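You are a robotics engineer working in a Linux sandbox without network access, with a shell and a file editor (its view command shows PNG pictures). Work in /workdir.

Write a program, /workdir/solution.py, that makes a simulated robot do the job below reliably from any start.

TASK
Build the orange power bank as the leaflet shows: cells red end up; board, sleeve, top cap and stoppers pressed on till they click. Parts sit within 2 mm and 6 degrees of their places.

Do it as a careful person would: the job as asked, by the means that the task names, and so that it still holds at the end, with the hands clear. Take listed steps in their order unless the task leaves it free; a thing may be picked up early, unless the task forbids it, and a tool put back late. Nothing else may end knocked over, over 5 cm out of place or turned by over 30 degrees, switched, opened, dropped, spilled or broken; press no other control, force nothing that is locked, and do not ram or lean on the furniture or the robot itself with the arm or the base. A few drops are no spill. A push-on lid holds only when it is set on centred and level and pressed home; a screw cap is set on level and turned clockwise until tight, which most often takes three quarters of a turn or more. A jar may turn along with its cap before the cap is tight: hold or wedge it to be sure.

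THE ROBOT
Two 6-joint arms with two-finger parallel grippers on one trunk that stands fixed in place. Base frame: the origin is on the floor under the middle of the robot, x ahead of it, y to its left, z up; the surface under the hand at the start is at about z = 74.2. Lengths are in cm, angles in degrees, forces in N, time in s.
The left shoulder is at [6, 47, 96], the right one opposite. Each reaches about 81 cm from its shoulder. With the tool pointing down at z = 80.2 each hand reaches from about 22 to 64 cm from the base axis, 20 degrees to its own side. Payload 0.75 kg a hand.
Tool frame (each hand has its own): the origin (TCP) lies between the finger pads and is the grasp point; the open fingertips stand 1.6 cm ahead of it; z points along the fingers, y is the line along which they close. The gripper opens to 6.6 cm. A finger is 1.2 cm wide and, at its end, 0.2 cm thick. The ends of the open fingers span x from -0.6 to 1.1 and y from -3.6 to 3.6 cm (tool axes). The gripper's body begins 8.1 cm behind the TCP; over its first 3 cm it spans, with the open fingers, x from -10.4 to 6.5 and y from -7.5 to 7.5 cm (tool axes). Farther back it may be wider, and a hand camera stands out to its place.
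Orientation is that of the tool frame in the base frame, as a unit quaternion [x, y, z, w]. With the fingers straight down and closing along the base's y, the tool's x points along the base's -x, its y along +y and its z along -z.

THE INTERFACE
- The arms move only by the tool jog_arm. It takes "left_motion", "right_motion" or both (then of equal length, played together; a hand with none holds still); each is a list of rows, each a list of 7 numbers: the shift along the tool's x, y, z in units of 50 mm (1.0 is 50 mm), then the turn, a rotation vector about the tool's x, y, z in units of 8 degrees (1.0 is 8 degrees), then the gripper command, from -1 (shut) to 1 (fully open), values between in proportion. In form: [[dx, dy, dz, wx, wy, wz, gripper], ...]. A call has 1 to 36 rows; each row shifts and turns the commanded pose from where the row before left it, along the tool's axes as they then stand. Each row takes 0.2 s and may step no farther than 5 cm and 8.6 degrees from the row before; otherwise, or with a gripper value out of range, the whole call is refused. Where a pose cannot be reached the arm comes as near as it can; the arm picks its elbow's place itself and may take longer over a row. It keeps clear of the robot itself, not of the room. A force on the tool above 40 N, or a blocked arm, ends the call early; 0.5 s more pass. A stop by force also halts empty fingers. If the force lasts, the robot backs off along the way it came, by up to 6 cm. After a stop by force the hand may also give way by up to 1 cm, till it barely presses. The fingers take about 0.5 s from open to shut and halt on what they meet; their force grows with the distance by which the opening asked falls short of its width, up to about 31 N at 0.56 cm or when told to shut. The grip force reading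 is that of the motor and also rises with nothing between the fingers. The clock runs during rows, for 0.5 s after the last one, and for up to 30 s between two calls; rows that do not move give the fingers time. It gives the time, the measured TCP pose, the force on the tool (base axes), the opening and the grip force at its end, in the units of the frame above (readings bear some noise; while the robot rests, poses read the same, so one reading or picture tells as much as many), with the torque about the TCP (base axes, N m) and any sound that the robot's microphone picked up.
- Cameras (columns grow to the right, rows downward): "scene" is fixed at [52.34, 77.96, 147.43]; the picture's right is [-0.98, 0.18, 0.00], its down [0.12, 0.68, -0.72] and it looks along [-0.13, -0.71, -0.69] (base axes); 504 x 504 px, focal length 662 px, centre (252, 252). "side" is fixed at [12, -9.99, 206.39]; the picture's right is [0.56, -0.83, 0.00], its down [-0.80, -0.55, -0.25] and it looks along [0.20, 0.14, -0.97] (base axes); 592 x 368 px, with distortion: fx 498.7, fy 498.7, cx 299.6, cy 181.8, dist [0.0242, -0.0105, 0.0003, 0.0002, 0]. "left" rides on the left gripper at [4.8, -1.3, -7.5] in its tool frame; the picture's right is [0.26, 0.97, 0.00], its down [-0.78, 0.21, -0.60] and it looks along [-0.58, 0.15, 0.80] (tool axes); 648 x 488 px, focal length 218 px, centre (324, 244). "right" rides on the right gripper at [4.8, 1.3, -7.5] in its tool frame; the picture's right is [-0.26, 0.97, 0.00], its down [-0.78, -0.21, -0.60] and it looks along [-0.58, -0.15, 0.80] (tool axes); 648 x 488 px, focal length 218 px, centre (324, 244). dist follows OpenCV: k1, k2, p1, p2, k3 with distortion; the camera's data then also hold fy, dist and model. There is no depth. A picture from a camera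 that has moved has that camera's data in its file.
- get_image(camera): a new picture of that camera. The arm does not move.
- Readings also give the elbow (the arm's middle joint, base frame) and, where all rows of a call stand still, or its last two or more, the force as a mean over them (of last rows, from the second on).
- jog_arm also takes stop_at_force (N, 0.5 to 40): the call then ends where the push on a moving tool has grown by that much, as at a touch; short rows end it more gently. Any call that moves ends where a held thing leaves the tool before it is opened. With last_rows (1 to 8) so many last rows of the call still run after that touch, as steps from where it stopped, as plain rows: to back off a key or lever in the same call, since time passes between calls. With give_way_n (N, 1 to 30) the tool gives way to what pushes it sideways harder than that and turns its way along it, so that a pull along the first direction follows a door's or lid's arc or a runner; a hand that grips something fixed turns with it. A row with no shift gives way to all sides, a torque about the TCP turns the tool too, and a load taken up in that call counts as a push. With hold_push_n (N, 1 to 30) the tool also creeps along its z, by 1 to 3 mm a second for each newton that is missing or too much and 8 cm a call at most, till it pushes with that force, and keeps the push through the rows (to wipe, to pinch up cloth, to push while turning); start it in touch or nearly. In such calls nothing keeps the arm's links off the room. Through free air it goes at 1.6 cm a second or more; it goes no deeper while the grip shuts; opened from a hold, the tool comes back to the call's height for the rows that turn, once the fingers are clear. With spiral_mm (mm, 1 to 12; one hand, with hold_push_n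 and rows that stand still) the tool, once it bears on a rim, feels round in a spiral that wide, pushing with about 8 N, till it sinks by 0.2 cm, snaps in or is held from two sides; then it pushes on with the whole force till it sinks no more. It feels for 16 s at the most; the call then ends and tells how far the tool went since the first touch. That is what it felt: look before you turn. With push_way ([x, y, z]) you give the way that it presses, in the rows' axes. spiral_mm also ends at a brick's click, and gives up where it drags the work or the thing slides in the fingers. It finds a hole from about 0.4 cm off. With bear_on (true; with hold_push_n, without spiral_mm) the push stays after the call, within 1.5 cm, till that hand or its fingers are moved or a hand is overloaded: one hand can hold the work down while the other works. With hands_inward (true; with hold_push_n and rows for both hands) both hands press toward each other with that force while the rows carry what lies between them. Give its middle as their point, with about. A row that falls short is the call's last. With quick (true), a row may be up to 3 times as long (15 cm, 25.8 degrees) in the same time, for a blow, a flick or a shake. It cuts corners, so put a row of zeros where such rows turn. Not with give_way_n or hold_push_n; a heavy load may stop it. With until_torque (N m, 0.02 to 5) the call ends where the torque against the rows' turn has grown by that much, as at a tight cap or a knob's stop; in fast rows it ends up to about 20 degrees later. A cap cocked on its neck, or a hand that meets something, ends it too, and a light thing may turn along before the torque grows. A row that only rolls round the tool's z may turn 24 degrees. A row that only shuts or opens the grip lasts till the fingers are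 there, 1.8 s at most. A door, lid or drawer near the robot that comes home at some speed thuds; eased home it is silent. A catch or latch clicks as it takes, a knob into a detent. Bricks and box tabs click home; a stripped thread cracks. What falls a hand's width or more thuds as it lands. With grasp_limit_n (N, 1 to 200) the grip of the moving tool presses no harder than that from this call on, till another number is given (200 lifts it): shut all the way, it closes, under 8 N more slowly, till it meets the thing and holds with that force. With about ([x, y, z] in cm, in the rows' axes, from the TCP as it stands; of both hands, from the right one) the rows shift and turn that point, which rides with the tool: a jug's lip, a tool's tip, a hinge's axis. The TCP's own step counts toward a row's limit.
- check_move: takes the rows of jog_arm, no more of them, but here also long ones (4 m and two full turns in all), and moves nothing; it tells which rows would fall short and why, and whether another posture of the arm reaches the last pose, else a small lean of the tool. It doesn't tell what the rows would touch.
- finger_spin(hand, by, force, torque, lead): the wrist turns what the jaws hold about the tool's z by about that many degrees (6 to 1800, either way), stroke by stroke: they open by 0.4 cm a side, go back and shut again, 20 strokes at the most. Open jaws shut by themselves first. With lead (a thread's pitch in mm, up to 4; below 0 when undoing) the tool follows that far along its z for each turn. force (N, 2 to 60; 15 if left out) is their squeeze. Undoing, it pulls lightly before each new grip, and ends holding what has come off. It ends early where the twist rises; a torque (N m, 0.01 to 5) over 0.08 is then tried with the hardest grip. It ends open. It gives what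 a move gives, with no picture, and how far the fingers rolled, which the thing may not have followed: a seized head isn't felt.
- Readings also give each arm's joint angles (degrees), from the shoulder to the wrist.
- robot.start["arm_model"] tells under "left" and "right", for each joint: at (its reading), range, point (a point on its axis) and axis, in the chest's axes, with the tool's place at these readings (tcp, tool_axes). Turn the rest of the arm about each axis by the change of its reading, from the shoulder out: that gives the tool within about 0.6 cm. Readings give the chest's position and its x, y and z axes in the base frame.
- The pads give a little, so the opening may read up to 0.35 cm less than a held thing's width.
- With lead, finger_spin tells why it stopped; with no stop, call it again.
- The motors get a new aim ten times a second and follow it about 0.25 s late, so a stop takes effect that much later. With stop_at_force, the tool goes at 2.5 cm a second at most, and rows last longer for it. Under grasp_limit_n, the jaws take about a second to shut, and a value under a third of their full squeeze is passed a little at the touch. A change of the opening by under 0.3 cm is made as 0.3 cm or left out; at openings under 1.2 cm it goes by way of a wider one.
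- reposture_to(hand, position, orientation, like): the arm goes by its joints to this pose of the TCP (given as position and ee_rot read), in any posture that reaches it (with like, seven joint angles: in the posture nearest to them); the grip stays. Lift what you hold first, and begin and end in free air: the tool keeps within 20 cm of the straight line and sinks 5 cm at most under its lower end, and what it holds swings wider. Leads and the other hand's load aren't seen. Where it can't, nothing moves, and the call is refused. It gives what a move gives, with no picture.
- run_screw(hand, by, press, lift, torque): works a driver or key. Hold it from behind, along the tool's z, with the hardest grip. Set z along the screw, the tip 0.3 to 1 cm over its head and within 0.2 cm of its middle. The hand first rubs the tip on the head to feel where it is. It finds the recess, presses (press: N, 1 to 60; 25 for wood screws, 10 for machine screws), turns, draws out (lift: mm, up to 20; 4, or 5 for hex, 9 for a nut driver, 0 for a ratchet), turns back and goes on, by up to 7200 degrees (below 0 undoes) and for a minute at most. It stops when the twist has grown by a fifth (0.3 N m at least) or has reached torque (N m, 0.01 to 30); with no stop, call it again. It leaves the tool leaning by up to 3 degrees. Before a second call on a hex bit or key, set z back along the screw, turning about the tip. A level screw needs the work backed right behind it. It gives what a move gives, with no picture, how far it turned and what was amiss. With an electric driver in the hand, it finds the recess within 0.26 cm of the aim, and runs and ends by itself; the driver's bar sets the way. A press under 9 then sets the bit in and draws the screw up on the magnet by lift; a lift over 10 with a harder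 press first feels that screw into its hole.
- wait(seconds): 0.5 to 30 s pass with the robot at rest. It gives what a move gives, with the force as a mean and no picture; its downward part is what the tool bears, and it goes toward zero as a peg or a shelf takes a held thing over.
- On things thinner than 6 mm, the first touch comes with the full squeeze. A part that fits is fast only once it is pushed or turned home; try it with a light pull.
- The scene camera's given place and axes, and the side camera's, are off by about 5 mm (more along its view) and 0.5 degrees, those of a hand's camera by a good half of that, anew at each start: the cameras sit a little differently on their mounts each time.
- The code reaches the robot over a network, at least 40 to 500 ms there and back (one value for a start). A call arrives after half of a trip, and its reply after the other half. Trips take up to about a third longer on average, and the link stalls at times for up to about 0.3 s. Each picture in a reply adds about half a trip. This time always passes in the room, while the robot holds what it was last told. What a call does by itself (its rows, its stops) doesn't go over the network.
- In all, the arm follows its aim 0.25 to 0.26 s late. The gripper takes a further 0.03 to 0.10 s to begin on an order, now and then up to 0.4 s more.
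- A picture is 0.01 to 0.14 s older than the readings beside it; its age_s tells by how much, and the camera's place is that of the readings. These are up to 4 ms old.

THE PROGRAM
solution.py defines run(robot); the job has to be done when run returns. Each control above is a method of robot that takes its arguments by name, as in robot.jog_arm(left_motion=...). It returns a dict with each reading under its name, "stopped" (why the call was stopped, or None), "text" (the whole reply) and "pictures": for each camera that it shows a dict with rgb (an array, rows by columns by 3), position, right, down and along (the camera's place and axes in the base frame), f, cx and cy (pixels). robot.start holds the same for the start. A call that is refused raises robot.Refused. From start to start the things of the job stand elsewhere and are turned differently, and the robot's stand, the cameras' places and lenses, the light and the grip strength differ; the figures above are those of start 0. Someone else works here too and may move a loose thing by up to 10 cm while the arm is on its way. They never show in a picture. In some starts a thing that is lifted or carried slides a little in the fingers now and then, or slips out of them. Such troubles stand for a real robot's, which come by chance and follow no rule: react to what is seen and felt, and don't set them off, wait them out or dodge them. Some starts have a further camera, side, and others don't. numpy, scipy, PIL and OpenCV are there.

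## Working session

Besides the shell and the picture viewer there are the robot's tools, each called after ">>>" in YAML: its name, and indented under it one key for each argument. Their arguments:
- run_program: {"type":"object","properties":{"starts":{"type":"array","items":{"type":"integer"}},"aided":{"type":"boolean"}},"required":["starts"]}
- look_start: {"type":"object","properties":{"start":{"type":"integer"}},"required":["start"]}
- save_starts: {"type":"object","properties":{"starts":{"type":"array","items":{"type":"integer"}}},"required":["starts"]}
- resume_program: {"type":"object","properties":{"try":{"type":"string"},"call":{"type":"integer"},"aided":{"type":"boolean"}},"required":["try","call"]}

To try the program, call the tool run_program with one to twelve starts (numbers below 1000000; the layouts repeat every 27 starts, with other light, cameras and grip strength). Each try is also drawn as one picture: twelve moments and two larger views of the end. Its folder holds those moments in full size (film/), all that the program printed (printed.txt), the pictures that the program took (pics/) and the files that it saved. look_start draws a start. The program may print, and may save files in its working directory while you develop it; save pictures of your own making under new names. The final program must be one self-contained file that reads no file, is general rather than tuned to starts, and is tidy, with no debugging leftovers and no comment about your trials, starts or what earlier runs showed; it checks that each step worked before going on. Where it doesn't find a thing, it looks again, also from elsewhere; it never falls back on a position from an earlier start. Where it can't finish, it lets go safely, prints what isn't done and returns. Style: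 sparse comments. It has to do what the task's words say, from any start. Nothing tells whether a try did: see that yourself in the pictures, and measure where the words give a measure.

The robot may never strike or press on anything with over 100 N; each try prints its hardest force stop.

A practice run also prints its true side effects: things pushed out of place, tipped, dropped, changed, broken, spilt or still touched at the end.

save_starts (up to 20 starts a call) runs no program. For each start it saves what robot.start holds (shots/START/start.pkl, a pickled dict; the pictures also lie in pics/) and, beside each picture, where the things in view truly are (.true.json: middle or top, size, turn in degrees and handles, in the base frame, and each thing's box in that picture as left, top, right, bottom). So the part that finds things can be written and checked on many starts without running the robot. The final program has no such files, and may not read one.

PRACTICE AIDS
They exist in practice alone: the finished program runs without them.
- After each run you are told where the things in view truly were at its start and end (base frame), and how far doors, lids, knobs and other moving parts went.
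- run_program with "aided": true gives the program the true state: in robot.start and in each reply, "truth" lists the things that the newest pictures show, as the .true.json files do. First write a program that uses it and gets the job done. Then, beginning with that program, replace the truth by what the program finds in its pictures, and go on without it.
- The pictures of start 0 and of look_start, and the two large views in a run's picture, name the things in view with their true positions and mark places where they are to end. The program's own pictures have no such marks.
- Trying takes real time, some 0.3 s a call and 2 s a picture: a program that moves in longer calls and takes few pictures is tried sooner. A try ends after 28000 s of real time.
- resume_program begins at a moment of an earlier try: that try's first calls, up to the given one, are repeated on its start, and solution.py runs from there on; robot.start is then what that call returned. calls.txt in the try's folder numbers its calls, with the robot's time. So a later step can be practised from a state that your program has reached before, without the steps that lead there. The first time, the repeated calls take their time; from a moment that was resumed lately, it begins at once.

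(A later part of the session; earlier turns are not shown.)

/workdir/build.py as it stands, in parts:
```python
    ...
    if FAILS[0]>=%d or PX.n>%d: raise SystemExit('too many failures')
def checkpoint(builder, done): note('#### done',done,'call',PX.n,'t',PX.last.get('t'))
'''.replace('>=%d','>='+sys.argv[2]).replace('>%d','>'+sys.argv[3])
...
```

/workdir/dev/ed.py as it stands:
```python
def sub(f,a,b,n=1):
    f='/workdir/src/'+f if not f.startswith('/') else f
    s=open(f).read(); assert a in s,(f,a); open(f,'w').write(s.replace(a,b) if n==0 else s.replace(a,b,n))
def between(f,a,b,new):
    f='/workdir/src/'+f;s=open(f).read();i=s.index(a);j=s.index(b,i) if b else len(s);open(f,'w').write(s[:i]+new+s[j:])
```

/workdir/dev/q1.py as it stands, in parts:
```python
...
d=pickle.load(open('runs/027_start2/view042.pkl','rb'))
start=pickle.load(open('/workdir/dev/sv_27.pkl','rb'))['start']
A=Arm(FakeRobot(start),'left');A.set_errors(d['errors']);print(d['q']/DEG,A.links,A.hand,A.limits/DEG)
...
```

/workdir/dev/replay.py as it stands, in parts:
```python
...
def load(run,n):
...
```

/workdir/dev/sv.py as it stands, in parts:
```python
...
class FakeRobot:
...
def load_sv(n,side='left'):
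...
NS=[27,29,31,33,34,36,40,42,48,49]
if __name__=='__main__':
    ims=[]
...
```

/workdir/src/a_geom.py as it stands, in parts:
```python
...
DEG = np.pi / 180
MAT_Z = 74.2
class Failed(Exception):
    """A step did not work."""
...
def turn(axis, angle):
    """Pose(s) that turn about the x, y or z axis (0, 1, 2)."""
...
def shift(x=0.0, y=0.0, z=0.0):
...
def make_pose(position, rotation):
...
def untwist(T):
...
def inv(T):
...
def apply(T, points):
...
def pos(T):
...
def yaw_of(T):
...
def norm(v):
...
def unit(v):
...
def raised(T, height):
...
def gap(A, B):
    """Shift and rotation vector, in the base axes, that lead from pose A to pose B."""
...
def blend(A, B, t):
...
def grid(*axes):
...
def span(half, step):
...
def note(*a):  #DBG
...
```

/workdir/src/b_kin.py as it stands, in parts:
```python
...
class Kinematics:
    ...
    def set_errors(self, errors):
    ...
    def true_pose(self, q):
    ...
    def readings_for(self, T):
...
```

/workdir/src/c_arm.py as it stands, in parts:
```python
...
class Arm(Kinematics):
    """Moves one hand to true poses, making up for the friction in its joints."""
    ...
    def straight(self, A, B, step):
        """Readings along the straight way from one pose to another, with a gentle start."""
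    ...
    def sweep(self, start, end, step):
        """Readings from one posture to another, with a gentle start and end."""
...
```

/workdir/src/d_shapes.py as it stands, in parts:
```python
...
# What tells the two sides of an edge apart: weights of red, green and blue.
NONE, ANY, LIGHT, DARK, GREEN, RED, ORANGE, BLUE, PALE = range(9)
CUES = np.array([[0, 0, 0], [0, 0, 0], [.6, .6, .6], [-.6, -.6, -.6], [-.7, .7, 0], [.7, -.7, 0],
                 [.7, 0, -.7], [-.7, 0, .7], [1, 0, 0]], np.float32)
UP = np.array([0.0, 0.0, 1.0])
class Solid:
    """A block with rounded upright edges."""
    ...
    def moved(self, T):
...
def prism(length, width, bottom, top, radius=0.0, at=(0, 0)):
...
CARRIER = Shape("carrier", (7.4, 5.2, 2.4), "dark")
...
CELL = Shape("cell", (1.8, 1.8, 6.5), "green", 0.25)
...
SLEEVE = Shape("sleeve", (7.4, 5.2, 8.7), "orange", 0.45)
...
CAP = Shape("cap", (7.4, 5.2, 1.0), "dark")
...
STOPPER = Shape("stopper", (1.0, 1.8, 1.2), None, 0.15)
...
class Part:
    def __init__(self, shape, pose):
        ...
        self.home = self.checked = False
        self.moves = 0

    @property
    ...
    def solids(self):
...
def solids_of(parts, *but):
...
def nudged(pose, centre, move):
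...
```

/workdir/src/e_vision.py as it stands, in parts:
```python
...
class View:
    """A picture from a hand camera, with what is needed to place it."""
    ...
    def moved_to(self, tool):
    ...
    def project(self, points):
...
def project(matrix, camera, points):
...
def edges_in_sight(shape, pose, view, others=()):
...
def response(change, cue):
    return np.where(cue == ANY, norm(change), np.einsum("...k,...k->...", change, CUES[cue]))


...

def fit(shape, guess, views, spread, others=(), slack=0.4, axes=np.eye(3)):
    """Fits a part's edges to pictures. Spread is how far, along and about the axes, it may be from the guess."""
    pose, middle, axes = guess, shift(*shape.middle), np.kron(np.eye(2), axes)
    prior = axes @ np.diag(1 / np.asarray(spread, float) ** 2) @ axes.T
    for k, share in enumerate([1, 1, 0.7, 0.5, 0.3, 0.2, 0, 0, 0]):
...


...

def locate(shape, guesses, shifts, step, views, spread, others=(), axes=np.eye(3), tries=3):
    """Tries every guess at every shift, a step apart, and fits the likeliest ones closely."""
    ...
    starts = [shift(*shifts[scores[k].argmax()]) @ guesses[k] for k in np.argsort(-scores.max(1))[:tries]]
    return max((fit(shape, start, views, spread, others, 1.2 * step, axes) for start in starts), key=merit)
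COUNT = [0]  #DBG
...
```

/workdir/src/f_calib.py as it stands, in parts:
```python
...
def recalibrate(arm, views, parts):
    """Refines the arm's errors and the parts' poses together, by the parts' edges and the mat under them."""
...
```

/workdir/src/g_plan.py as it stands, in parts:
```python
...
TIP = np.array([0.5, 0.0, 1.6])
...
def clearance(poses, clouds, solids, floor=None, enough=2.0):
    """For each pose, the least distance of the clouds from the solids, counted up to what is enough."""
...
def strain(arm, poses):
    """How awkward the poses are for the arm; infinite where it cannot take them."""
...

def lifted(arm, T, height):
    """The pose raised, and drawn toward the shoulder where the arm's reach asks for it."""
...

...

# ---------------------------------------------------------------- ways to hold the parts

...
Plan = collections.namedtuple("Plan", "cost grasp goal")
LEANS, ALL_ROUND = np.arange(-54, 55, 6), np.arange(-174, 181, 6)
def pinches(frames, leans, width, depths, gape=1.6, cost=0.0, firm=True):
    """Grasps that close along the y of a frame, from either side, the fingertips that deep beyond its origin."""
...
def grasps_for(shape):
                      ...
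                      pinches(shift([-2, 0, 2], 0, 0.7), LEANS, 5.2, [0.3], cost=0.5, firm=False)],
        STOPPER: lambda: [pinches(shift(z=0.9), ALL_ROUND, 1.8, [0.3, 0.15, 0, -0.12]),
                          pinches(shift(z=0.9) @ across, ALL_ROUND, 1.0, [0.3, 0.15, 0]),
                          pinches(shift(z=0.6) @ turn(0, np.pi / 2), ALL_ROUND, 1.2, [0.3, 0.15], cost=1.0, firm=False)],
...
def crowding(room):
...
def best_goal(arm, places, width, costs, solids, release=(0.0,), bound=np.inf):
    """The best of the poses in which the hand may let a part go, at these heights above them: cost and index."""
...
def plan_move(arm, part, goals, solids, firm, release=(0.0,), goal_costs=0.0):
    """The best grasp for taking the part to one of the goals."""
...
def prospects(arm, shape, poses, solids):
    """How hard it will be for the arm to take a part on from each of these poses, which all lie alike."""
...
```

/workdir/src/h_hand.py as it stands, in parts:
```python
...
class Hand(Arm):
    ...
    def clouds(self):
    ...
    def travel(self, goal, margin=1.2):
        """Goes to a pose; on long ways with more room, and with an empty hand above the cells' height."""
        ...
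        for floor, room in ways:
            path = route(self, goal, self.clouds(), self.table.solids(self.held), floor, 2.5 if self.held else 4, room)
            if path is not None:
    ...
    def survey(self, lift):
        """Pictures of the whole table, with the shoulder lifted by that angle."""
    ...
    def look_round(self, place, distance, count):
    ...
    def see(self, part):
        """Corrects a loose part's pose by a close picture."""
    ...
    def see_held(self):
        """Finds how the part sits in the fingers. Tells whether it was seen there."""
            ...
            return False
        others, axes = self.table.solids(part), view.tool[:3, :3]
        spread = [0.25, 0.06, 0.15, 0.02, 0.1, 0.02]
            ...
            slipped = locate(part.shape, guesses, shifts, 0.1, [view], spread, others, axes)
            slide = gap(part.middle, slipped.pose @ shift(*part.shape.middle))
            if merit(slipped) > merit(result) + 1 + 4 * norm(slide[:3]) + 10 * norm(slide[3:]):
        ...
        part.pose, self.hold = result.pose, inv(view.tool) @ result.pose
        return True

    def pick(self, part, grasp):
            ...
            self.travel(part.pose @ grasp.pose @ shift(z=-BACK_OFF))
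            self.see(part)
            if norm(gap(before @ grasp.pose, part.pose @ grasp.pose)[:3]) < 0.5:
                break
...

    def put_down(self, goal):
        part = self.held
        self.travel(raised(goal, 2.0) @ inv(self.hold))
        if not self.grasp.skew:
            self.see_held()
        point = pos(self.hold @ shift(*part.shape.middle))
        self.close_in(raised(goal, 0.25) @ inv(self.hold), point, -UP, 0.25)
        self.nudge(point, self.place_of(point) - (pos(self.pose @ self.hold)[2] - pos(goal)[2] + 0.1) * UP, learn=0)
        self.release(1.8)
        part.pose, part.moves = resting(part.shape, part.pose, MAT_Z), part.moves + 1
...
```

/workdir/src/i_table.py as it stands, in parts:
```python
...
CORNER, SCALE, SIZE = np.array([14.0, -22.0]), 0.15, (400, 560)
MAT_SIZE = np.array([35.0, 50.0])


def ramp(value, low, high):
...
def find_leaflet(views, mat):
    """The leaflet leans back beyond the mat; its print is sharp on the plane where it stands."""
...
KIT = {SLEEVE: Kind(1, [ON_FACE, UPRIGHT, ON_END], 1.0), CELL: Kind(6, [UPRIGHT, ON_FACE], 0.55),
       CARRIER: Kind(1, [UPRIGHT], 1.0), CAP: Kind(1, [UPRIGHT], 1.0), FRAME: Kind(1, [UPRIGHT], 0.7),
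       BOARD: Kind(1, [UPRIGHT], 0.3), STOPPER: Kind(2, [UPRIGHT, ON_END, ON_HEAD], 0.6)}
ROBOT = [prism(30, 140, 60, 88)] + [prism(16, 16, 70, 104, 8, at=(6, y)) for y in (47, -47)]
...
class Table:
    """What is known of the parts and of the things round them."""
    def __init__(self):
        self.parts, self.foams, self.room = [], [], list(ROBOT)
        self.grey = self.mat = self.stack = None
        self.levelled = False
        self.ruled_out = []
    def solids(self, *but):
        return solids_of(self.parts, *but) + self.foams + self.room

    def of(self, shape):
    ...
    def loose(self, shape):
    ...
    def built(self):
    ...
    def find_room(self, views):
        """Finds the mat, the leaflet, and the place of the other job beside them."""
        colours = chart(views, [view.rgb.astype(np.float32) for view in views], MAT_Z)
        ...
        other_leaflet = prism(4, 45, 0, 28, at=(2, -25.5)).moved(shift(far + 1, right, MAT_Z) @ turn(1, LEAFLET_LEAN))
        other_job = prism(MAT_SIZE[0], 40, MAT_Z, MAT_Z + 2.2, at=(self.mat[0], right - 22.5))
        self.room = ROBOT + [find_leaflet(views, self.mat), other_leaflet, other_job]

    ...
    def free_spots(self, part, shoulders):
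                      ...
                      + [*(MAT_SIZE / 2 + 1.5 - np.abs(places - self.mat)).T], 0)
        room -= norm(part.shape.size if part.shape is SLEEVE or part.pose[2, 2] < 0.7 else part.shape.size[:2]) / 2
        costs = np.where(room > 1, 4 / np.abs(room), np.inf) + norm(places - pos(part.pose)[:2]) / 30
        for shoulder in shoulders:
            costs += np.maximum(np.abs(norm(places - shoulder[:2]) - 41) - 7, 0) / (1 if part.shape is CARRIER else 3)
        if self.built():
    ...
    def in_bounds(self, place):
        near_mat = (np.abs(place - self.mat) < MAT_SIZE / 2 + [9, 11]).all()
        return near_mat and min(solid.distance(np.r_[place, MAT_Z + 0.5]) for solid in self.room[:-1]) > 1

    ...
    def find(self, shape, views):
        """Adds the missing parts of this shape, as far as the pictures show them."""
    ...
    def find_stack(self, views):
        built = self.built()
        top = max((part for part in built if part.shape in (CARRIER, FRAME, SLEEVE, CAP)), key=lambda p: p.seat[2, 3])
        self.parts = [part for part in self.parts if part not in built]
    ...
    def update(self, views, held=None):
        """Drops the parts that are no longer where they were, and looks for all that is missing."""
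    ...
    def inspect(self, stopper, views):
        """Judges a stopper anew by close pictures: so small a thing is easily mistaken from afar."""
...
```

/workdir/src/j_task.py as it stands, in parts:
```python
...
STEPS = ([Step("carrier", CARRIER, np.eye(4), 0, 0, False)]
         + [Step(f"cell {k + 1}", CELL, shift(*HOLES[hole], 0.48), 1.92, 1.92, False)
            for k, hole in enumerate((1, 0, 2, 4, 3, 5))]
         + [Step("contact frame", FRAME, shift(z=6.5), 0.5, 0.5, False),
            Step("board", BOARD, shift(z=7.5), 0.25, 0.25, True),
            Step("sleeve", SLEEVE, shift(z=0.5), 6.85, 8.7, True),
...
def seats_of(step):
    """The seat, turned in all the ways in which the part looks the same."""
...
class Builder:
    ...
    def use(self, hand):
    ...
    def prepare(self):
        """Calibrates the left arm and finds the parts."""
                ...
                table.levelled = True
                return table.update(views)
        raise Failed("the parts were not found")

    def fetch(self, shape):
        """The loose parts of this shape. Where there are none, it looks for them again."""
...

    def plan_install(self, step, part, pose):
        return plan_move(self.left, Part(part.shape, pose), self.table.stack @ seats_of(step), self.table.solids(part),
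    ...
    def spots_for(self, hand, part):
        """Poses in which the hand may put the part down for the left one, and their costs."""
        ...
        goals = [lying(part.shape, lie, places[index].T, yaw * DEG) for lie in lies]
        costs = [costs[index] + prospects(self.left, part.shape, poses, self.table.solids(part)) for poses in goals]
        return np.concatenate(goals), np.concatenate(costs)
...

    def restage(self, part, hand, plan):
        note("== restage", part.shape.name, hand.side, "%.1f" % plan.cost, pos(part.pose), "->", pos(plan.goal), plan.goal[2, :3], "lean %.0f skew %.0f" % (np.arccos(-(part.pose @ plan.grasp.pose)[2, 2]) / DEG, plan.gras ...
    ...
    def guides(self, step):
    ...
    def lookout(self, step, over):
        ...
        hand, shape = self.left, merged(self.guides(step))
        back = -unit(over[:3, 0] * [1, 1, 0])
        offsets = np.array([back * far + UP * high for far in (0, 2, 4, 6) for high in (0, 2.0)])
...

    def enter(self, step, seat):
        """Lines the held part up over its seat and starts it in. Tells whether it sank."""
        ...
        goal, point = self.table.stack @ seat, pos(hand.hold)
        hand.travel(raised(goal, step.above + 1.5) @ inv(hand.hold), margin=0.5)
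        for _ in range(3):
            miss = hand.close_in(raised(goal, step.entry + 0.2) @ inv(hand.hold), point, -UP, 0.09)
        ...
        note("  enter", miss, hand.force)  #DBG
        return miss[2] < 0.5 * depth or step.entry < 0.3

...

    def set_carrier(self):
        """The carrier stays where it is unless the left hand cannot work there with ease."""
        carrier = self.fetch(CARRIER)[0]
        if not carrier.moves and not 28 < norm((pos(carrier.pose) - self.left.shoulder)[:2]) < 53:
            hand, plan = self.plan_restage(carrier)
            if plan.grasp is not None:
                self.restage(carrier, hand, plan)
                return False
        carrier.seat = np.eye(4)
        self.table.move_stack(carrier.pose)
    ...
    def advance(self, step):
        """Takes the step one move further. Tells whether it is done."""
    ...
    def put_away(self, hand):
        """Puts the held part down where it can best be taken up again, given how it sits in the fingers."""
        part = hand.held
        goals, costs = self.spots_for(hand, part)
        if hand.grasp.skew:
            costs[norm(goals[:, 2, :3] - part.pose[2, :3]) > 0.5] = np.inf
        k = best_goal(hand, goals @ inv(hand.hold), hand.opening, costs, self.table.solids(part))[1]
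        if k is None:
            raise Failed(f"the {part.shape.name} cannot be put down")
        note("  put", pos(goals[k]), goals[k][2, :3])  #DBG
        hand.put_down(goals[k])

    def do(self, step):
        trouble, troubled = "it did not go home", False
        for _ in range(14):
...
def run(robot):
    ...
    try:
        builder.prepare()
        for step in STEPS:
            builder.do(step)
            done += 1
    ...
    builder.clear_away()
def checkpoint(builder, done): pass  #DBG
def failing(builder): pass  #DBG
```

```bash
cd /workdir && ./lg 027_start7 "== sleeve" 130
```

```text
== sleeve 3.7 [41.05 12.28 74.25] lean 0 5.2 0.0
  see sleeve #60 [-0.01 -0.01  0.03] [ 0.2 -0.   0. ] 0.95 116
  grip [-0.07  0.   -0.07] [ 0.2   0.06 -0.15] 5.12 33.0
  held sleeve #61 [-0.04  0.04 -0.04] [-0.2  0.1  0.2] 0.94 115
  held sleeve #62 [-0.   -0.   -0.02] [ 0.1 -0.1 -0. ] 0.86 115
  stack stack #62 [-0.02 -0.02  0.  ] [-0. -0.  0.] 0.68 229
  above [0.06 0.02 0.03]
  enter [-0.03  0.03  0.02] [-5.2  2.3 -0.1]
  lower [ 0.04 -0.02  0.19] [-1.8  0.3  9.3]
  held sleeve #63 [0.   0.   0.01] [-0. -0.  0.] 0.95 78
  seen [ 0.04  0.04  0.19  0.54  0.77 -0.12]
   push 6 [ 0.3  0.6 15. ] [ 0.04 -0.03 -0.05] 0.45 1
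   push 12 [ 0.9 -1.5 18.2] [ 0.07 -0.   -0.04] 0.45 1
   TEXT heard: snap
   push 18 [ 1.5 -1.4 22. ] [-0.03  0.   -0.16] 0.34 2
  placed sleeve #64 [ 0.06 -0.01  0.04] [ 0.1 -0.1 -0.3] 0.87 75
#### done 10 call 274 t 518.7
== top cap 5.8 [55.81 35.29 74.21] lean 0 5.2 0.0
  see cap #65 [-0.04 -0.01  0.03] [ 0.1 -0.1 -0. ] 0.87 100
  grip [-0.14 -0.   -0.13] [-0.38  0.18  0.  ] 5.07 32.5
  held cap #66 [-0.01 -0.04 -0.05] [ 0.1 -0.1 -0.1] 0.87 87
  held cap #67 [ 0.    0.01 -0.  ] [-0.4 -0.   0. ] 0.90 87
  stack stack #67 [0.01 0.02 0.  ] [-0.  -0.  -0.1] 0.84 28
  above [-0.    0.02  0.05]
  enter [ 0.07 -0.05  0.26] [-6.1  3.2  9.5]
  held cap #68 [0.   0.   0.01] [-0.1  0.1 -0. ] 0.91 87
  stack stack #68 [ 0.04 -0.06  0.  ] [-0.  -0.  -0.1] 0.88 29
  above [-0.05  0.07  0.03]
  enter [ 0.09 -0.02  0.28] [-8.9  3.5 11.8]
  held cap #69 [-0.01 -0.03 -0.02] [ 0.1 -0.3  0.1] 0.89 87
  stack stack #69 [0.13 0.08 0.  ] [-0. -0. -3.] 0.75 30
  above [ 0.02 -0.01 -0.  ]
  enter [ 0.33 -0.15  0.52] [-5.5  2.5 12.2]
  held cap #70 [0.01 0.03 0.05] [ 2.3 -1.1  0.1] 0.92 87
  stack stack #70 [-0.06 -0.08  0.  ] [-0. -0.  3.] 0.84 27
  above [-0.   -0.01 -0.07]
  enter [ 0.13 -0.04  0.32] [-6.4  2.2  8. ]
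  held cap #71 [-0.01 -0.03 -0.02] [ 0.1 -0.2  0. ] 0.86 87
  stack stack #71 [-0.    0.07 -0.  ] [-0.   0.  -2.8] 0.75 43
  above [-0.08  0.05 -0.03]
  enter [ 0.1  -0.01  0.56] [-9.8  4.1 15.6]
!!  top cap the cap does not go in
   at call 328
  held cap #72 [0.01 0.03 0.03] [ 0.2  0.1 -0.1] 0.85 87
  put [40.55 13.7  74.2 ] [0. 0. 1.]
  held cap #77 [-0.06  0.06 -0.55] [-1.2 -0.8 -0.1] 0.85 88
  see cap #78 [-0.04  0.03  0.  ] [ 0.2  0.1 -0.1] 0.84 100
== top cap 5.5 [40.52 13.74 74.2 ] lean 0 5.2 0.0
  see cap #79 [0.03 0.01 0.  ] [ 0.1 -0.   0.1] 0.84 99
  grip [-0.05  0.02 -0.07] [0.06 0.15 0.1 ] 5.07 32.4
  held cap #80 [-0.01  0.02 -0.02] [-0.   0.2 -0.1] 0.85 87
  held cap #81 [-0.01 -0.01 -0.01] [ 0.2 -0.1  0.1] 0.88 87
  stack stack #81 [ 0.05 -0.13 -0.  ] [ 0.  -0.   2.4] 0.95 40
  above [ 0.01  0.01 -0.  ]
  enter [ 0.14 -0.05  0.25] [-6.8  3.5  9.9]
  lower [-0.02  0.16  0.18] [-0.5  1.4 17. ]
  held cap #82 [ 0.  0. -0.] [-0.   0.1 -0. ] 0.98 87
  seen [ 0.15 -0.03  0.18  0.19  0.17  0.13]
   push 6 [-3.5  1.8 20.8] [ 0.01 -0.02 -0.03] 0.45 2
   push 12 [-6.   1.7 25.1] [ 0.03 -0.04 -0.07] 0.41 2
   push 15 [-1.9  1.5 26.5] [ 0.04 -0.04 -0.07] 0.41 2
  placed cap #83 [ 0.11 -0.03  0.02] [1.2 0.2 0. ] 0.93 100
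   push 6 [-0.9  0.8  7.1] [0.01 0.   0.01] 0.63 2
   push 12 [-0.2  0.3 10.2] [ 0.01  0.01 -0.03] 0.60 2
   push 18 [ 0.4  0.1 16.6] [ 0.01  0.01 -0.05] 0.57 2
   TEXT heard: snap
   push 24 [ 5.7 -2.  20.8] [-0.06  0.06 -0.13] 0.49 3
  pushed 0.23 [-0.8  1.1  0.1] 1
  placed cap #84 [ 0.15 -0.06  0.02] [ 0.  -0.   0.5] 0.93 100
#### done 11 call 389 t 694.4
     hint stopper [46.86  6.03 74.79] [0.05 0.01 1.  ] 0.81 244
== stopper 1 3.9 [46.88  6.05 74.2 ] lean 0 1.0 0.0
  see stopper #89 [-0.01  0.02 -0.01] [ 0.1 -0.1 -1.5] 0.90 53
  grip [-0.01  0.02  0.  ] [-0.02 -0.01  0.25] 0.83 33.1
  held stopper #90 [ 0.05 -0.04 -0.1 ] [-0.7 -0.4  0. ] 0.89 13
  held stopper #91 [-0.05  0.01  0.03] [ 2.1  6.  -0. ] 0.96 16
  stack stack #91 [0.03 0.   0.01] [0.  0.  0.2] 0.86 122
  above [-0.04  0.01 -0.03]
  enter [ 0.02 -0.    0.1 ] [-6.2  2.3  5.1]
  lower [-0.03 -0.14  0.08] [ 0.1 -1.3 13.7]
  held stopper #92 [-0.01 -0.    0.05] [-0.3 -0.7  0.1] 0.96 14
  seen [ 0.12 -0.08  0.13 -0.11 -0.5   0.28]
   push 6 [ 0.4  0.  13.6] [-0.02  0.01 -0.03] 0.40 3
   push 12 [ 2.3 -2.2 22. ] [-0.01 -0.   -0.04] 0.39 3
   push 18 [-0.5 -0.1 25.4] [-0.01  0.   -0.04] 0.38 3
   push 21 [ 2.1 -2.8 32.5] [ 0.02  0.02 -0.05] 0.38 3
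  stack stack #93 [ 0.11 -0.04  0.02] [0.  0.1 0.7] 0.85 138
  placed stopper #93 [ 0.02 -0.08  0.  ] [-0.1 -1.8  1.8] 0.86 51
   TEXT heard: snap
   push 6 [-0.7  0.7 22.1] [-0.    0.01 -0.09] 0.50 4
  pushed 0.21 [ 0.1 -0.7  3. ] 1
  stack stack #94 [ 0.06 -0.05  0.01] [0.  0.1 0.2] 0.82 131
  placed stopper #94 [-0.01 -0.06  0.  ] [-0.  -0.   1.3] 0.87 52
#### done 12 call 437 t 777.8
     hint stopper [59.35  6.04 74.47] [-1.    0.02  0.07] 0.68 200
== restage stopper left 45.8 [58.75  5.99 74.43] -> [41.13 13.86 74.7 ] [-1.  0.  0.] lean 40 skew -10
  see stopper #99 [ 0.17 -0.12 -0.01] [-0. -0.  2.] 0.77 44
  grip [ 0.17 -0.1   0.25] [-0.11 -0.02  0.39] 1.64 33.2
  held stopper #100 [-0.21  0.    0.26] [ -0.7 -12.6   0.1] 0.71 34
  put [41.07 14.   74.7 ] [-1.  0.  0.]
  held stopper #101 [-0.04 -0.02 -0.08] [ 1.3 -2.3  0.2] 0.75 31
  see stopper #102 [ 0.11  0.04 -0.  ] [0.  0.1 3.3] 0.69 45
== stopper 2 17.0 [41.07 14.05 74.7 ] lean 48 1.8 3.0
  see stopper #103 [ 0.16  0.1  -0.  ] [ 0.1 -0.1  1.2] 0.79 55
  grip [ 0.   -0.1   0.08] [-0.56  0.61 -0.36] 1.61 32.5
  held stopper #104 [0.07 0.05 0.09] [-0.8  1.2  0. ] 0.86 23
  held stopper #105 [ 0.01  0.02 -0.  ] [ 5.5 -1.7  0.3] 1.00 31
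  stack stack #105 [-0.04 -0.08  0.02] [ 0.   0.  -0.3] 0.77 117
  above [ 0.03 -0.05 -0.03]
  enter [0.14 0.01 0.28] [-8.2  0.6  8.7]
  held stopper #106 [-0.01 -0.04 -0.05] [-0.4  0.1 -0. ] 0.95 32
  stack stack #106 [ 0.01 -0.04  0.01] [ 0.  -0.  -0.2] 0.81 123
  above [-0.01 -0.02 -0.05]
  enter [0.08 0.05 0.19] [-6.6  0.5  8.2]
  lower [-0.05  0.11  0.19] [-6.1  2.2 10.7]
  held stopper #107 [0.01 0.03 0.04] [ 0.1 -0.1 -0.2] 1.00 24
  seen [ 0.14  0.04  0.23 -0.56  0.41  0.17]
   push 6 [-4.4  1.6 14.9] [ 0.04 -0.02 -0.04] 0.49 4
   push 12 [-3.   2.5 21.6] [ 0.08 -0.04 -0.05] 0.48 4
   push 18 [-2.5  3.  25.9] [ 0.12 -0.05 -0.05] 0.48 4
   push 20 [-3.6  2.1 26.8] [ 0.14 -0.07 -0.08] 0.45 4
  stack stack #108 [ 0.22 -0.11  0.01] [ 0.  -0.   0.1] 0.78 120
  placed stopper #108 [-0.01  0.07  0.2 ] [ 0.5 -0.5 -1.6] 0.96 46
   push 6 [-2.  -0.2 17.7] [-0.   -0.04 -0.08] 0.52 4
   push 12 [ 0.8 -0.6 25.7] [-0.02 -0.02 -0.1 ] 0.51 4
   push 14 [ 1.3 -0.9 29.7] [ 0.01 -0.01 -0.1 ] 0.50 4
  pushed 0.29 [-1.5 -0.1  6.1] 0
  stack stack #109 [0.09 0.05 0.01] [ 0.   0.1 -0.4] 0.89 105
  placed stopper #109 [ 0.03 -0.03  0.2 ] [-1.1 -1.  -0.2] 0.87 53
   push 6 [ 0.3  0.2 19.5] [ 0.03  0.01 -0.02] 0.59 4
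```

```bash
cd /workdir && python dev/vw.py 027_start7 a 3 0.8 68stack 69stack 69 71stack 81stack 104held
```

```text
(no output)
```

View /workdir/v/a.png

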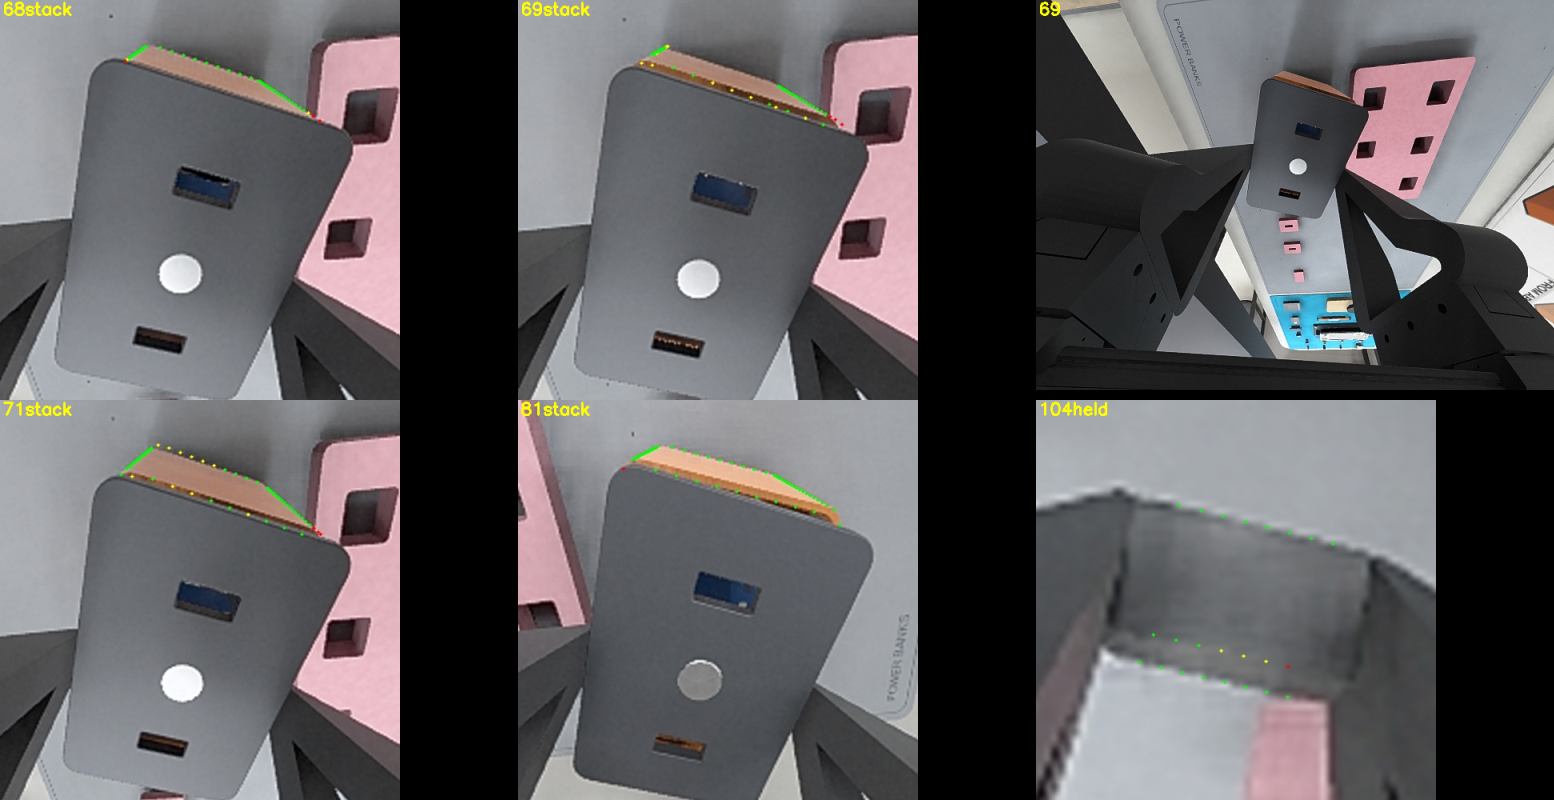

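```bash
cd /workdir && python - <<'E'
import sys; sys.path.insert(0,'/workdir')
from mont import mont
import cv2
im=cv2.imread('runs/027_start2/film.png');print(im.shape)
cv2.imwrite('v/a.png',im[int(im.shape[0]*.5):])
E
tail -8 runs/027_start2/calls.txt | cut -c1-200; grep -B3 -A8 "left the tool" runs/027_start14/log.txt | cut -c1-150 | grep -v there
```

```text
(1000, 1280, 3)
276 493.3 s jog_arm
277 494.6 s jog_arm
278 495.7 s jog_arm
279 496.9 s jog_arm
280 498.2 s jog_arm
281 500.0 s jog_arm
282 500.2 s get_image
283 504.5 s jog_arm
  see cell #15 [0.   0.02 0.01] [ 0.  0. -0.] 0.72 86
  grip [-0.04  0.03 -0.01] [ 0.04  0.13 -0.25] 1.7 33.0 bias [[-0.09  0.08  0.25 -0.06 -0.21  0.  ]
 [-0.02  0.1   0.32  0.16 -0.28  0.02]]
   TEXT stopped in row 5 (left hand): the held thing left the tool; the commanded pose is now the measured one
!!  cell 1 the cell did not come up with the hand
   at call 36
```

View /workdir/v/a.png

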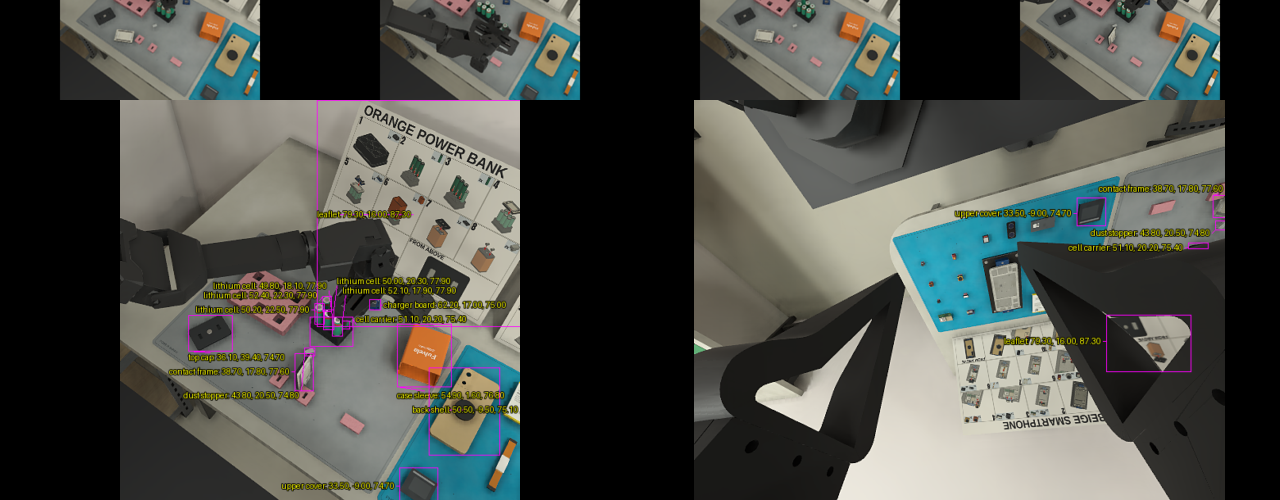

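```bash
cd /workdir && cat > /tmp/e1.py <<'E'
import sys; sys.path.insert(0,'/workdir/dev')
from ed import *
# green cue
sub('e_vision.py','''    return np.where(cue == ANY, norm(change), np.einsum("...k,...k->...", change, CUES[cue]))
''','''    green = 0.7 * (change[..., 1] - np.minimum(change[..., 0], change[..., 2]))
    return np.select([cue == ANY, cue == GREEN], [norm(change), green], np.einsum("...k,...k->...", change, CUES[cue]))
''')
sub('d_shapes.py','''NONE, ANY, LIGHT, DARK, GREEN, RED, ORANGE, BLUE, PALE = range(9)
CUES = np.array([[0, 0, 0], [0, 0, 0], [.6, .6, .6], [-.6, -.6, -.6], [-.7, .7, 0], [.7, -.7, 0],
                 [.7, 0, -.7], [-.7, 0, .7], [1, 0, 0]], np.float32)''','''NONE, ANY, GREEN, LIGHT, DARK, RED, ORANGE, BLUE, PALE = range(9)
CUES = np.array([[0, 0, 0]] * 3 + [[.6, .6, .6], [-.6, -.6, -.6], [.7, -.7, 0], [.7, 0, -.7], [-.7, 0, .7], [1, 0, 0]],
                np.float32)''')
# pivot for the prior
sub('e_vision.py','''def fit(shape, guess, views, spread, others=(), slack=0.4, axes=np.eye(3)):
    """Fits a part's edges to pictures. Spread is how far, along and about the axes, it may be from the guess."""
    pose, middle, axes = guess, shift(*shape.middle), np.kron(np.eye(2), axes)
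''','''def fit(shape, guess, views, spread, others=(), slack=0.4, pivot=None):
    """Fits a part's edges to pictures.

    Spread is how far it may be from the guess: along and about the axes of the pivot, if there is
    one, and otherwise the base axes through its middle.
    """
    pivot = shift(*apply(guess, shape.middle)[0]) if pivot is None else pivot
    pose, middle, axes = guess, inv(guess) @ pivot, np.kron(np.eye(2), pivot[:3, :3])
''')
sub('e_vision.py','''def locate(shape, guesses, shifts, step, views, spread, others=(), axes=np.eye(3), tries=3):''','''def locate(shape, guesses, shifts, step, views, spread, others=(), pivot=None, tries=3):''')
sub('e_vision.py','1.2 * step, axes) for start','1.2 * step, pivot) for start')
between('h_hand.py','        others, axes = self.table.solids(part), view.tool[:3, :3]','            slide = gap(','''        # It can slide up or down between the pads, and swing about the line on which they close.
        others, across = self.table.solids(part), view.tool[:3, 1]
        ahead = unit(np.cross(across, UP))
        pivot = make_pose(apply(view.tool, TIP - 0.5 * UP)[0], np.c_[ahead, across, np.cross(ahead, across)])
        spread = [0.07, 0.05, 0.15, 0.02, 0.1, 0.02]
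        result = fit(part.shape, part.pose, [view], spread, others, 0.15, pivot)
        if result.support < 0.68:
            guesses = pivot @ turn(1, span(36, 4) * DEG) @ inv(pivot) @ part.pose
            shifts = grid(span(0.3, 0.1), span(0.1, 0.1), span(1.2, 0.1)) @ pivot[:3, :3].T
            slipped = locate(part.shape, guesses, shifts, 0.1, [view], spread, others, pivot)
''')
# put down
between('h_hand.py','    def put_down(self, goal):','        point = pos(self.hold @ shift(*part.shape.middle))','''    def put_down(self, goal):
        """Sets the held part down, unless it has slid in the fingers on the way. Tells whether it did."""
        part, hold = self.held, self.hold
        self.travel(raised(goal, 2.0) @ inv(hold))
        if not self.grasp.skew:
            self.see_held()
        if norm(untwist(self.hold @ inv(hold))[3:]) > 8 * DEG:
            return False
''')
sub('h_hand.py','''        self.see(part)
''','''        self.see(part)
''')
s=open('/workdir/src/h_hand.py').read()
assert s.endswith('        self.see(part)\n');open('/workdir/src/h_hand.py','w').write(s+'        return True\n')
between('j_task.py','        part = hand.held\n        goals, costs = self.spots_for(hand, part)','    def do(self, step):','''        part = hand.held
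        for _ in range(3):
            goals, costs = self.spots_for(hand, part)
            if hand.grasp.skew:
                costs[norm(goals[:, 2, :3] - part.pose[2, :3]) > 0.5] = np.inf
            k = best_goal(hand, goals @ inv(hand.hold), hand.opening, costs, self.table.solids(part))[1]
            note("  put", k is not None and (pos(goals[k]), goals[k][2, :3]))  #DBG
            if k is not None and hand.put_down(goals[k]):
                return
        raise Failed(f"the {part.shape.name} cannot be put down")

''')
# route: the ways up and down are checked too
between('g_plan.py','def lifted(arm, T, height):','# ---------------------------------------------------------------- ways to hold','''def lifts(arm, T, room, margin):
    """Poses straight above one, or nearer to the shoulder where the arm's reach asks for it, with a clear way."""
    inward = unit((arm.shoulder - pos(T)) * [1, 1, 0])
    found, needed = [(0, T)], min(room(T[None]), margin) - 0.2
    for height in (2, 4, 7, 10, 14, 19):
        options = shift(*(np.outer([0, 0.25, 0.5], inward) + UP).T * height) @ T
        found += [(height, option) for option in options[np.isfinite(strain(arm, options))]
                  if room(blend(T, option, np.arange(0.5, height) / height)) > needed][:1]
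    return found


def route(arm, goal, clouds, solids, floor, step, margin):
    """The lowest clear way to a pose, if there is one: up, across and down."""
    ends = [lifts(arm, T, lambda poses: clearance(poses, clouds, solids).min(), 0.5) for T in (arm.pose, goal)]
    for (up, A), (down, B) in sorted(itertools.product(*ends), key=lambda p: p[0][0] + p[1][0]):
        start, end = arm.readings_for(A), arm.readings_for(B)
        if not np.isfinite([start, end]).all():
            continue
        close = arm.true_pose(arm.sweep(start, end, 1.2))
        if clearance(close, clouds, solids, floor).min() < margin:
            continue
        path = [arm.straight(arm.pose, A, 2.0), [start]] * (up > 0) + [arm.sweep(start, end, step)]
        path += [[end], arm.straight(B, goal, 2.0)] * (down > 0)
        path = np.vstack(path)
        if np.isfinite(path).all():
            return path
    return None


''')
sub('h_hand.py','floor, 2.5 if self.held else 4, room)','floor, 2.2 if self.held else 4, room)')
# wall
sub('i_table.py','''        self.room = ROBOT + [find_leaflet(views, self.mat), other_leaflet, other_job]''','''        wall = prism(200, 40, MAT_Z, MAT_Z + 90, at=(self.mat[0], right + MAT_SIZE[1] + 43))
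        self.room = ROBOT + [find_leaflet(views, self.mat), other_leaflet, wall, other_job]''')
sub('i_table.py','"""Finds the mat, the leaflet, and the place of the other job beside them."""','"""Finds the mat and the leaflet, and keeps off the other job and the wall at either side of them."""')
# lookout
between('j_task.py','        back = -unit(over[:3, 0] * [1, 1, 0])','    def enter(self, step, seat):','''        offsets = grid((0, -2, -4, -6), span(8, 4), (0, 2.0, 5.0)) @ turn(2, yaw_of(over))[:3, :3].T
        poses = shift(*offsets.T) @ over
        room = clearance(poses, hand.clouds(), self.table.solids(hand.held), MAT_Z)
        costs = strain(hand, poses) / 20 + norm(offsets) / 14 + np.interp(room, [0.2, 1.0], [20, 0])
        others = self.table.solids(hand.held, *self.guides(step))
        for k in np.flatnonzero(costs < costs.min() + 2):
            held = [solid.moved(poses[k] @ hand.hold) for solid in hand.held.shape.solids]
            view = hand.view.moved_to(poses[k])
            points, along = edges_in_sight(shape, self.table.stack, view, others + held)[:2]
            ends = view.project(apply(self.table.stack, np.array([points, points + along])))
            costs[k] -= np.log(np.minimum(norm(ends[1] - ends[0]) / 5, 1).sum() + 10)
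        return poses[costs.argmin()]

''')
sub('j_task.py','''        hand.travel(raised(goal, step.above + 1.5) @ inv(hand.hold), margin=0.5)
''','''        offsets = grid(span(0.5, 0.5), span(0.5, 0.5), [step.above + 1.5])
        poses = shift(*offsets.T) @ goal @ inv(hand.hold)
        room = clearance(poses, hand.clouds(), self.table.solids(hand.held), enough=0.85)
        hand.travel(poses[(room - norm(offsets[:, :2]) / 10).argmax()], margin=0.6)
''')
sub('j_task.py','return miss[2] < 0.5 * depth or step.entry < 0.3','return miss[2] < 0.38')
sub('g_plan.py','''pinches(shift(z=0.9), ALL_ROUND, 1.8, [0.3, 0.15, 0, -0.12]),
                          pinches(shift(z=0.9) @ across, ALL_ROUND, 1.0, [0.3, 0.15, 0]),''','''pinches(shift(z=0.9), ALL_ROUND, 1.8, [0.2, 0.1, 0, -0.12]),
                          pinches(shift(z=0.9) @ across, ALL_ROUND, 1.0, [0.2, 0.1, 0]),''')
E
python /tmp/e1.py && grep -n "lifted" src/*.py
```

```text
src/h_hand.py:52:        """Pictures of the whole table, with the shoulder lifted by that angle."""
```

```bash
cd /workdir && cat > /tmp/e2.py <<'E'
import sys; sys.path.insert(0,'/workdir/dev')
from ed import *
sub('d_shapes.py','''        self.moves = 0
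''','''        self.moves, self.dead_ends = 0, []
''')
# other job: gives way to parts that lie near it
sub('i_table.py','''        other_job = prism(MAT_SIZE[0], 40, MAT_Z, MAT_Z + 2.2, at=(self.mat[0], right - 22.5))
''','')
sub('i_table.py','other_leaflet, wall, other_job]','other_leaflet, wall]')
sub('i_table.py','"""Finds the mat and the leaflet, and keeps off the other job and the wall at either side of them."""','"""Finds the mat and its leaflet, and leaves room for the next leaflet and for a wall on the left."""')
sub('i_table.py','''        return solids_of(self.parts, *but) + self.foams + self.room
''','''        """All that is in the way, but these parts. The things of the other job lie low, right of the mat."""
        edge = min([self.mat[1] - MAT_SIZE[1] / 2 - 2.5] + [pos(part.middle)[1] - 6.5 for part in self.parts])
        other_job = prism(MAT_SIZE[0], 40, MAT_Z, MAT_Z + 2.2, at=(self.mat[0], edge - 20))
        return solids_of(self.parts, *but) + self.foams + self.room + [other_job]
''')
sub('i_table.py','for solid in self.room[:-1]) > 1','for solid in self.room) > 1')
sub('i_table.py','''        self.grey = self.mat = self.stack = None
''','''        self.grey = self.stack = self.views = None
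        self.mat = CORNER + SCALE * np.array(SIZE) / 2
''')
between('i_table.py','        room -= norm(part.shape.size if','        for shoulder in shoulders:','''        radius = norm(part.shape.size if part.shape is SLEEVE or part.pose[2, 2] < 0.7 else part.shape.size[:2]) / 2
        costs = np.where(room > 0.65 * radius + 1, 4 / np.maximum(room - 0.85 * radius, 0.5), np.inf)
        costs += norm(places - pos(part.pose)[:2]) / 30
''')
sub('i_table.py','''        built = self.built()
        self.parts = [part for part in self.parts if part is held''','''        built, self.views = self.built(), views
        self.parts = [part for part in self.parts if part is held''')
sub('j_task.py','''                return table.update(views)
''','''                table.update(views)
                return self.check_stoppers()
''')
between('j_task.py','    def fetch(self, shape):','    def plan_install','''    def check_stoppers(self):
        """Has a close look at each stopper that is in doubt, and seeks another where one proves false."""
        for _ in range(6):
            for part in [part for part in self.table.loose(STOPPER) if not part.checked][:1]:
                self.table.inspect(part, self.use(self.left).look_round(pos(part.middle), 4.0, 4))
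                self.table.find(STOPPER, self.table.views)

    def fetch(self, shape):
        """The loose parts of this shape. Where there are none, it looks for them again."""
        for lift in (6, 9, 12, None):
            if shape is STOPPER:
                self.check_stoppers()
            if self.table.loose(shape):
                return self.table.loose(shape)
            if lift:
                self.table.update(self.use(self.left).survey(lift * DEG))
        raise Failed(f"no {shape.name} is to be found")

''')
between('j_task.py','        costs = [costs[index] + prospects(','    def restage(self','''        solids = self.table.solids(part)
        costs = np.concatenate([costs[index] + prospects(self.left, part.shape, poses, solids) for poses in goals])
        goals = np.concatenate(goals)
        costs += crowding(clearance(goals, [(part.shape.surface, 0.6)], solids))
        for pose in part.dead_ends:
            costs[norm(gap(pose, goals) / np.repeat([6, 25 * DEG], 3)) < 1] = np.inf
        return goals, costs

    def best_move(self, part):
        """The best way to bring a part into easy reach, or to stand it up: the hand, and its plan."""
        best = self.left, Plan(np.inf, None, None)
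        for hand, extra in ((self.left, 0), (self.right, 4)):
            if best[1].cost > extra + 4:
                goals, costs = self.spots_for(hand, part)
                plan = plan_move(hand, part, goals, self.table.solids(part), False, goal_costs=costs + extra)
                if plan.cost < best[1].cost:
                    best = hand, plan._replace(goal=goals[plan.goal])
        return best

    def plan_restage(self, part):
        """The best move after which the part stands, or can be stood up."""
        goals, costs = self.spots_for(self.left, part)
        costs[goals[:, 2, 2] < 0.7] = np.inf
        for _ in range(8):
            hand, plan = self.best_move(part)
            if plan.grasp is None or plan.goal[2, 2] > 0.7 or hand is self.right:
                break
            if plan_move(hand, Part(part.shape, plan.goal), goals, self.table.solids(part), False, goal_costs=costs).grasp:
                break
            part.dead_ends.append(plan.goal)
        return hand, plan

''')
between('j_task.py','        carrier = self.fetch(CARRIER)[0]','        carrier.seat = np.eye(4)','''        carrier = self.fetch(CARRIER)[0]
        if self.remoteness(carrier.pose) > 12 and carrier.moves < 4:
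            hand, plan = self.plan_restage(carrier)
            if plan.grasp is not None and self.remoteness(plan.goal) < self.remoteness(carrier.pose) - 3:
                self.restage(carrier, hand, plan)
                return False
''')
sub('j_task.py','''    def set_carrier(self):''','''    def remoteness(self, pose):
        """How far a place is from where the left hand works best."""
        return abs(norm((pos(pose) - self.left.shoulder)[:2]) - EASY_REACH)

    def set_carrier(self):''')
sub('i_table.py','norm(places - shoulder[:2]) - 41)','norm(places - shoulder[:2]) - EASY_REACH)')
sub('i_table.py','MAT_SIZE = np.array([35.0, 50.0])\n','MAT_SIZE = np.array([35.0, 50.0])\nEASY_REACH = 41\n')
sub('j_task.py','''        builder.prepare()
''','''        builder.prepare()
        checkpoint(builder, 0)  #DBG
''')
s=open('/workdir/build.py').read()
s=s.replace("""def checkpoint(builder, done): note('#### done',done,'call',PX.n,'t',PX.last.get('t'))""","""def checkpoint(builder, done):
    note('#### done',done,'call',PX.n,'t',PX.last.get('t'));tb=builder.table
    if done==0: pickle.dump((builder.left.errors,tb.mat,tb.grey,[(s.pose,s.half,s.radius) for s in tb.room],[(s.pose,s.half,s.radius) for s in tb.foams],[(p.shape.name,p.pose) for p in tb.parts]),open('table.pkl','wb'))""")
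open('/workdir/build.py','w').write(s)
E
python /tmp/e2.py && sed -i 's/goal_costs=costs).grasp:/goal_costs=costs).goal is not None:/' src/j_task.py && cat > dev/mk_tables.py <<'E'
# builds table pickles (dev/tab_L.pkl) from saved surveys
from sv import *
from j_task import *
import i_table,glob
i_table.note=lambda *a:0
start=pickle.load(open('/workdir/dev/sv_27.pkl','rb'))['start']
def run_views(run,idx,errors=None):
    D=[pickle.load(open(f'/workdir/runs/{run}/view{k:03d}.pkl','rb')) for k in idx]
    A=Arm(FakeRobot(start),D[0]['side']);A.set_errors(D[-1]['errors'] if errors is None else errors);V=[]
    for d in D:
        A.q=d['q'];A.opening=d['opening'];V.append(View(A,dict(rgb=cv2.imdecode(d['png'],1),f=d['f'],cx=324,cy=244)))
    return A,V,D
def save(A,V,n):
    tb=Table();tb.find_room(V)
    for s in (SLEEVE,CELL,CARRIER,CAP): tb.find(s,V)
    recalibrate(A,V,tb.parts);tb.levelled=True;tb.update(V)
    pickle.dump((A.errors,tb.mat,tb.grey,[(s.pose,s.half,s.radius) for s in tb.room],[(s.pose,s.half,s.radius) for s in tb.foams],[(p.shape.name,p.pose) for p in tb.parts]),open(f'/workdir/dev/tab_{n%27}.pkl','wb'));print(n,len(tb.parts),len(tb.foams),tb.mat,flush=True)
if __name__=='__main__':
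  for a in sys.argv[1:]:
    if a.isdigit(): save(*load_sv(int(a)),int(a))
    else:
        e=pickle.load(open(f'/workdir/runs/{a}/view015.pkl','rb'))['errors'];save(*run_views(a,range(1,15),e)[:2],int(a.split('start')[1]))
E
(python dev/mk_tables.py 27 29 31 33 34 36 & python dev/mk_tables.py 40 42 48 49 027_start10 027_start14 025_start1; wait)
```

```text
40 13 4 [40.1  17.75]
27 13 4 [41.  17.9]
42 13 4 [36.8  22.25]
29 13 4 [44.9 22.1]
48 13 4 [40.7 17.9]
31 13 4 [41.45 18.95]
49 13 4 [50.6  18.05]
33 13 4 [44.9  18.05]
10 13 4 [39.95 17.15]
34 13 4 [40.4 18.2]
14 13 3 [39.5  22.25]
36 13 4 [39.8  18.05]
1 13 4 [39.95 18.05]
```

```bash
cd /workdir && cat > dev/pt2.py <<'E'
# offline planner on surveyed tables
from sv import *
from j_task import *
import j_task
j_task.note=lambda *a:0
start=pickle.load(open('/workdir/dev/sv_27.pkl','rb'))['start']
SH={s.name:s for s in KIT}
def builder(n):
    B=Builder(FakeRobot(start));tb=B.table
    e,tb.mat,tb.grey,room,foams,parts=pickle.load(open(f'/workdir/dev/tab_{n}.pkl','rb'))
    tb.room=[Solid(*s) for s in room];tb.foams=[Solid(*s) for s in foams];tb.parts=[Part(SH[a],b) for a,b in parts];tb.levelled=True
    for p in tb.parts: p.checked=True
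    return B
def play(B,tag):
    tb=B.table;log=[];t0=time.time()
    def restage(part,hand,plan):
        log.append('%s:%s%.0f/l%.0f/s%.0f%s'%(part.shape.name[:3],hand.side[0].upper(),plan.cost,np.arccos(-(part.pose@plan.grasp.pose)[2,2])/DEG,plan.grasp.skew/DEG,'' if plan.goal[2,2]>.7 else '~'));part.pose=plan.goal;part.moves+=1
    def install(step,part,plan):
        log.append('%s%.0f/%.0f'%(step.shape.name[:2],plan.cost,np.arccos(-plan.grasp.pose[2,2])/DEG));part.pose=tb.stack@seats_of(step)[plan.goal];part.home=True
    B.restage,B.install=restage,install
    try:
        for step in STEPS:
            for _ in range(6):
                if B.advance(step): break
            else: raise Failed('loop '+step.name)
            if step.shape is CARRIER: log.append('[%.0f]'%norm((pos(tb.stack)-B.left.shoulder)[:2]))
    except Failed as e: log.append('FAILED '+str(e))
    print(tag,'%.0fs'%(time.time()-t0),' '.join(log),flush=True)
if __name__=='__main__':
  for n in list(map(int,sys.argv[1:])):
    for flip in (0,1):
        B=builder(n)
        if flip:
            L=[p for p in B.table.parts if p.pose[2,2]<.5]
            if not L: continue
            for p in L: p.pose=p.middle@turn(0 if p.shape is STOPPER else 1,np.pi)@shift(*-p.shape.middle) if p.shape is not STOPPER else nudged(p.pose,pos(p.middle),np.r_[0,0,0,0,0,np.pi])
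        play(B,f'{n} {flip}')
E
(python dev/pt2.py 0 2 4 6 7 9 > /tmp/o1 2>&1 & python dev/pt2.py 13 15 21 22 10 14 1 > /tmp/o2 2>&1; wait); cat /tmp/o1 /tmp/o2
```

```text
Still running in the background as job /tmp/bash_jobs.1000/dc1158c887d8 (pid 6622).
```

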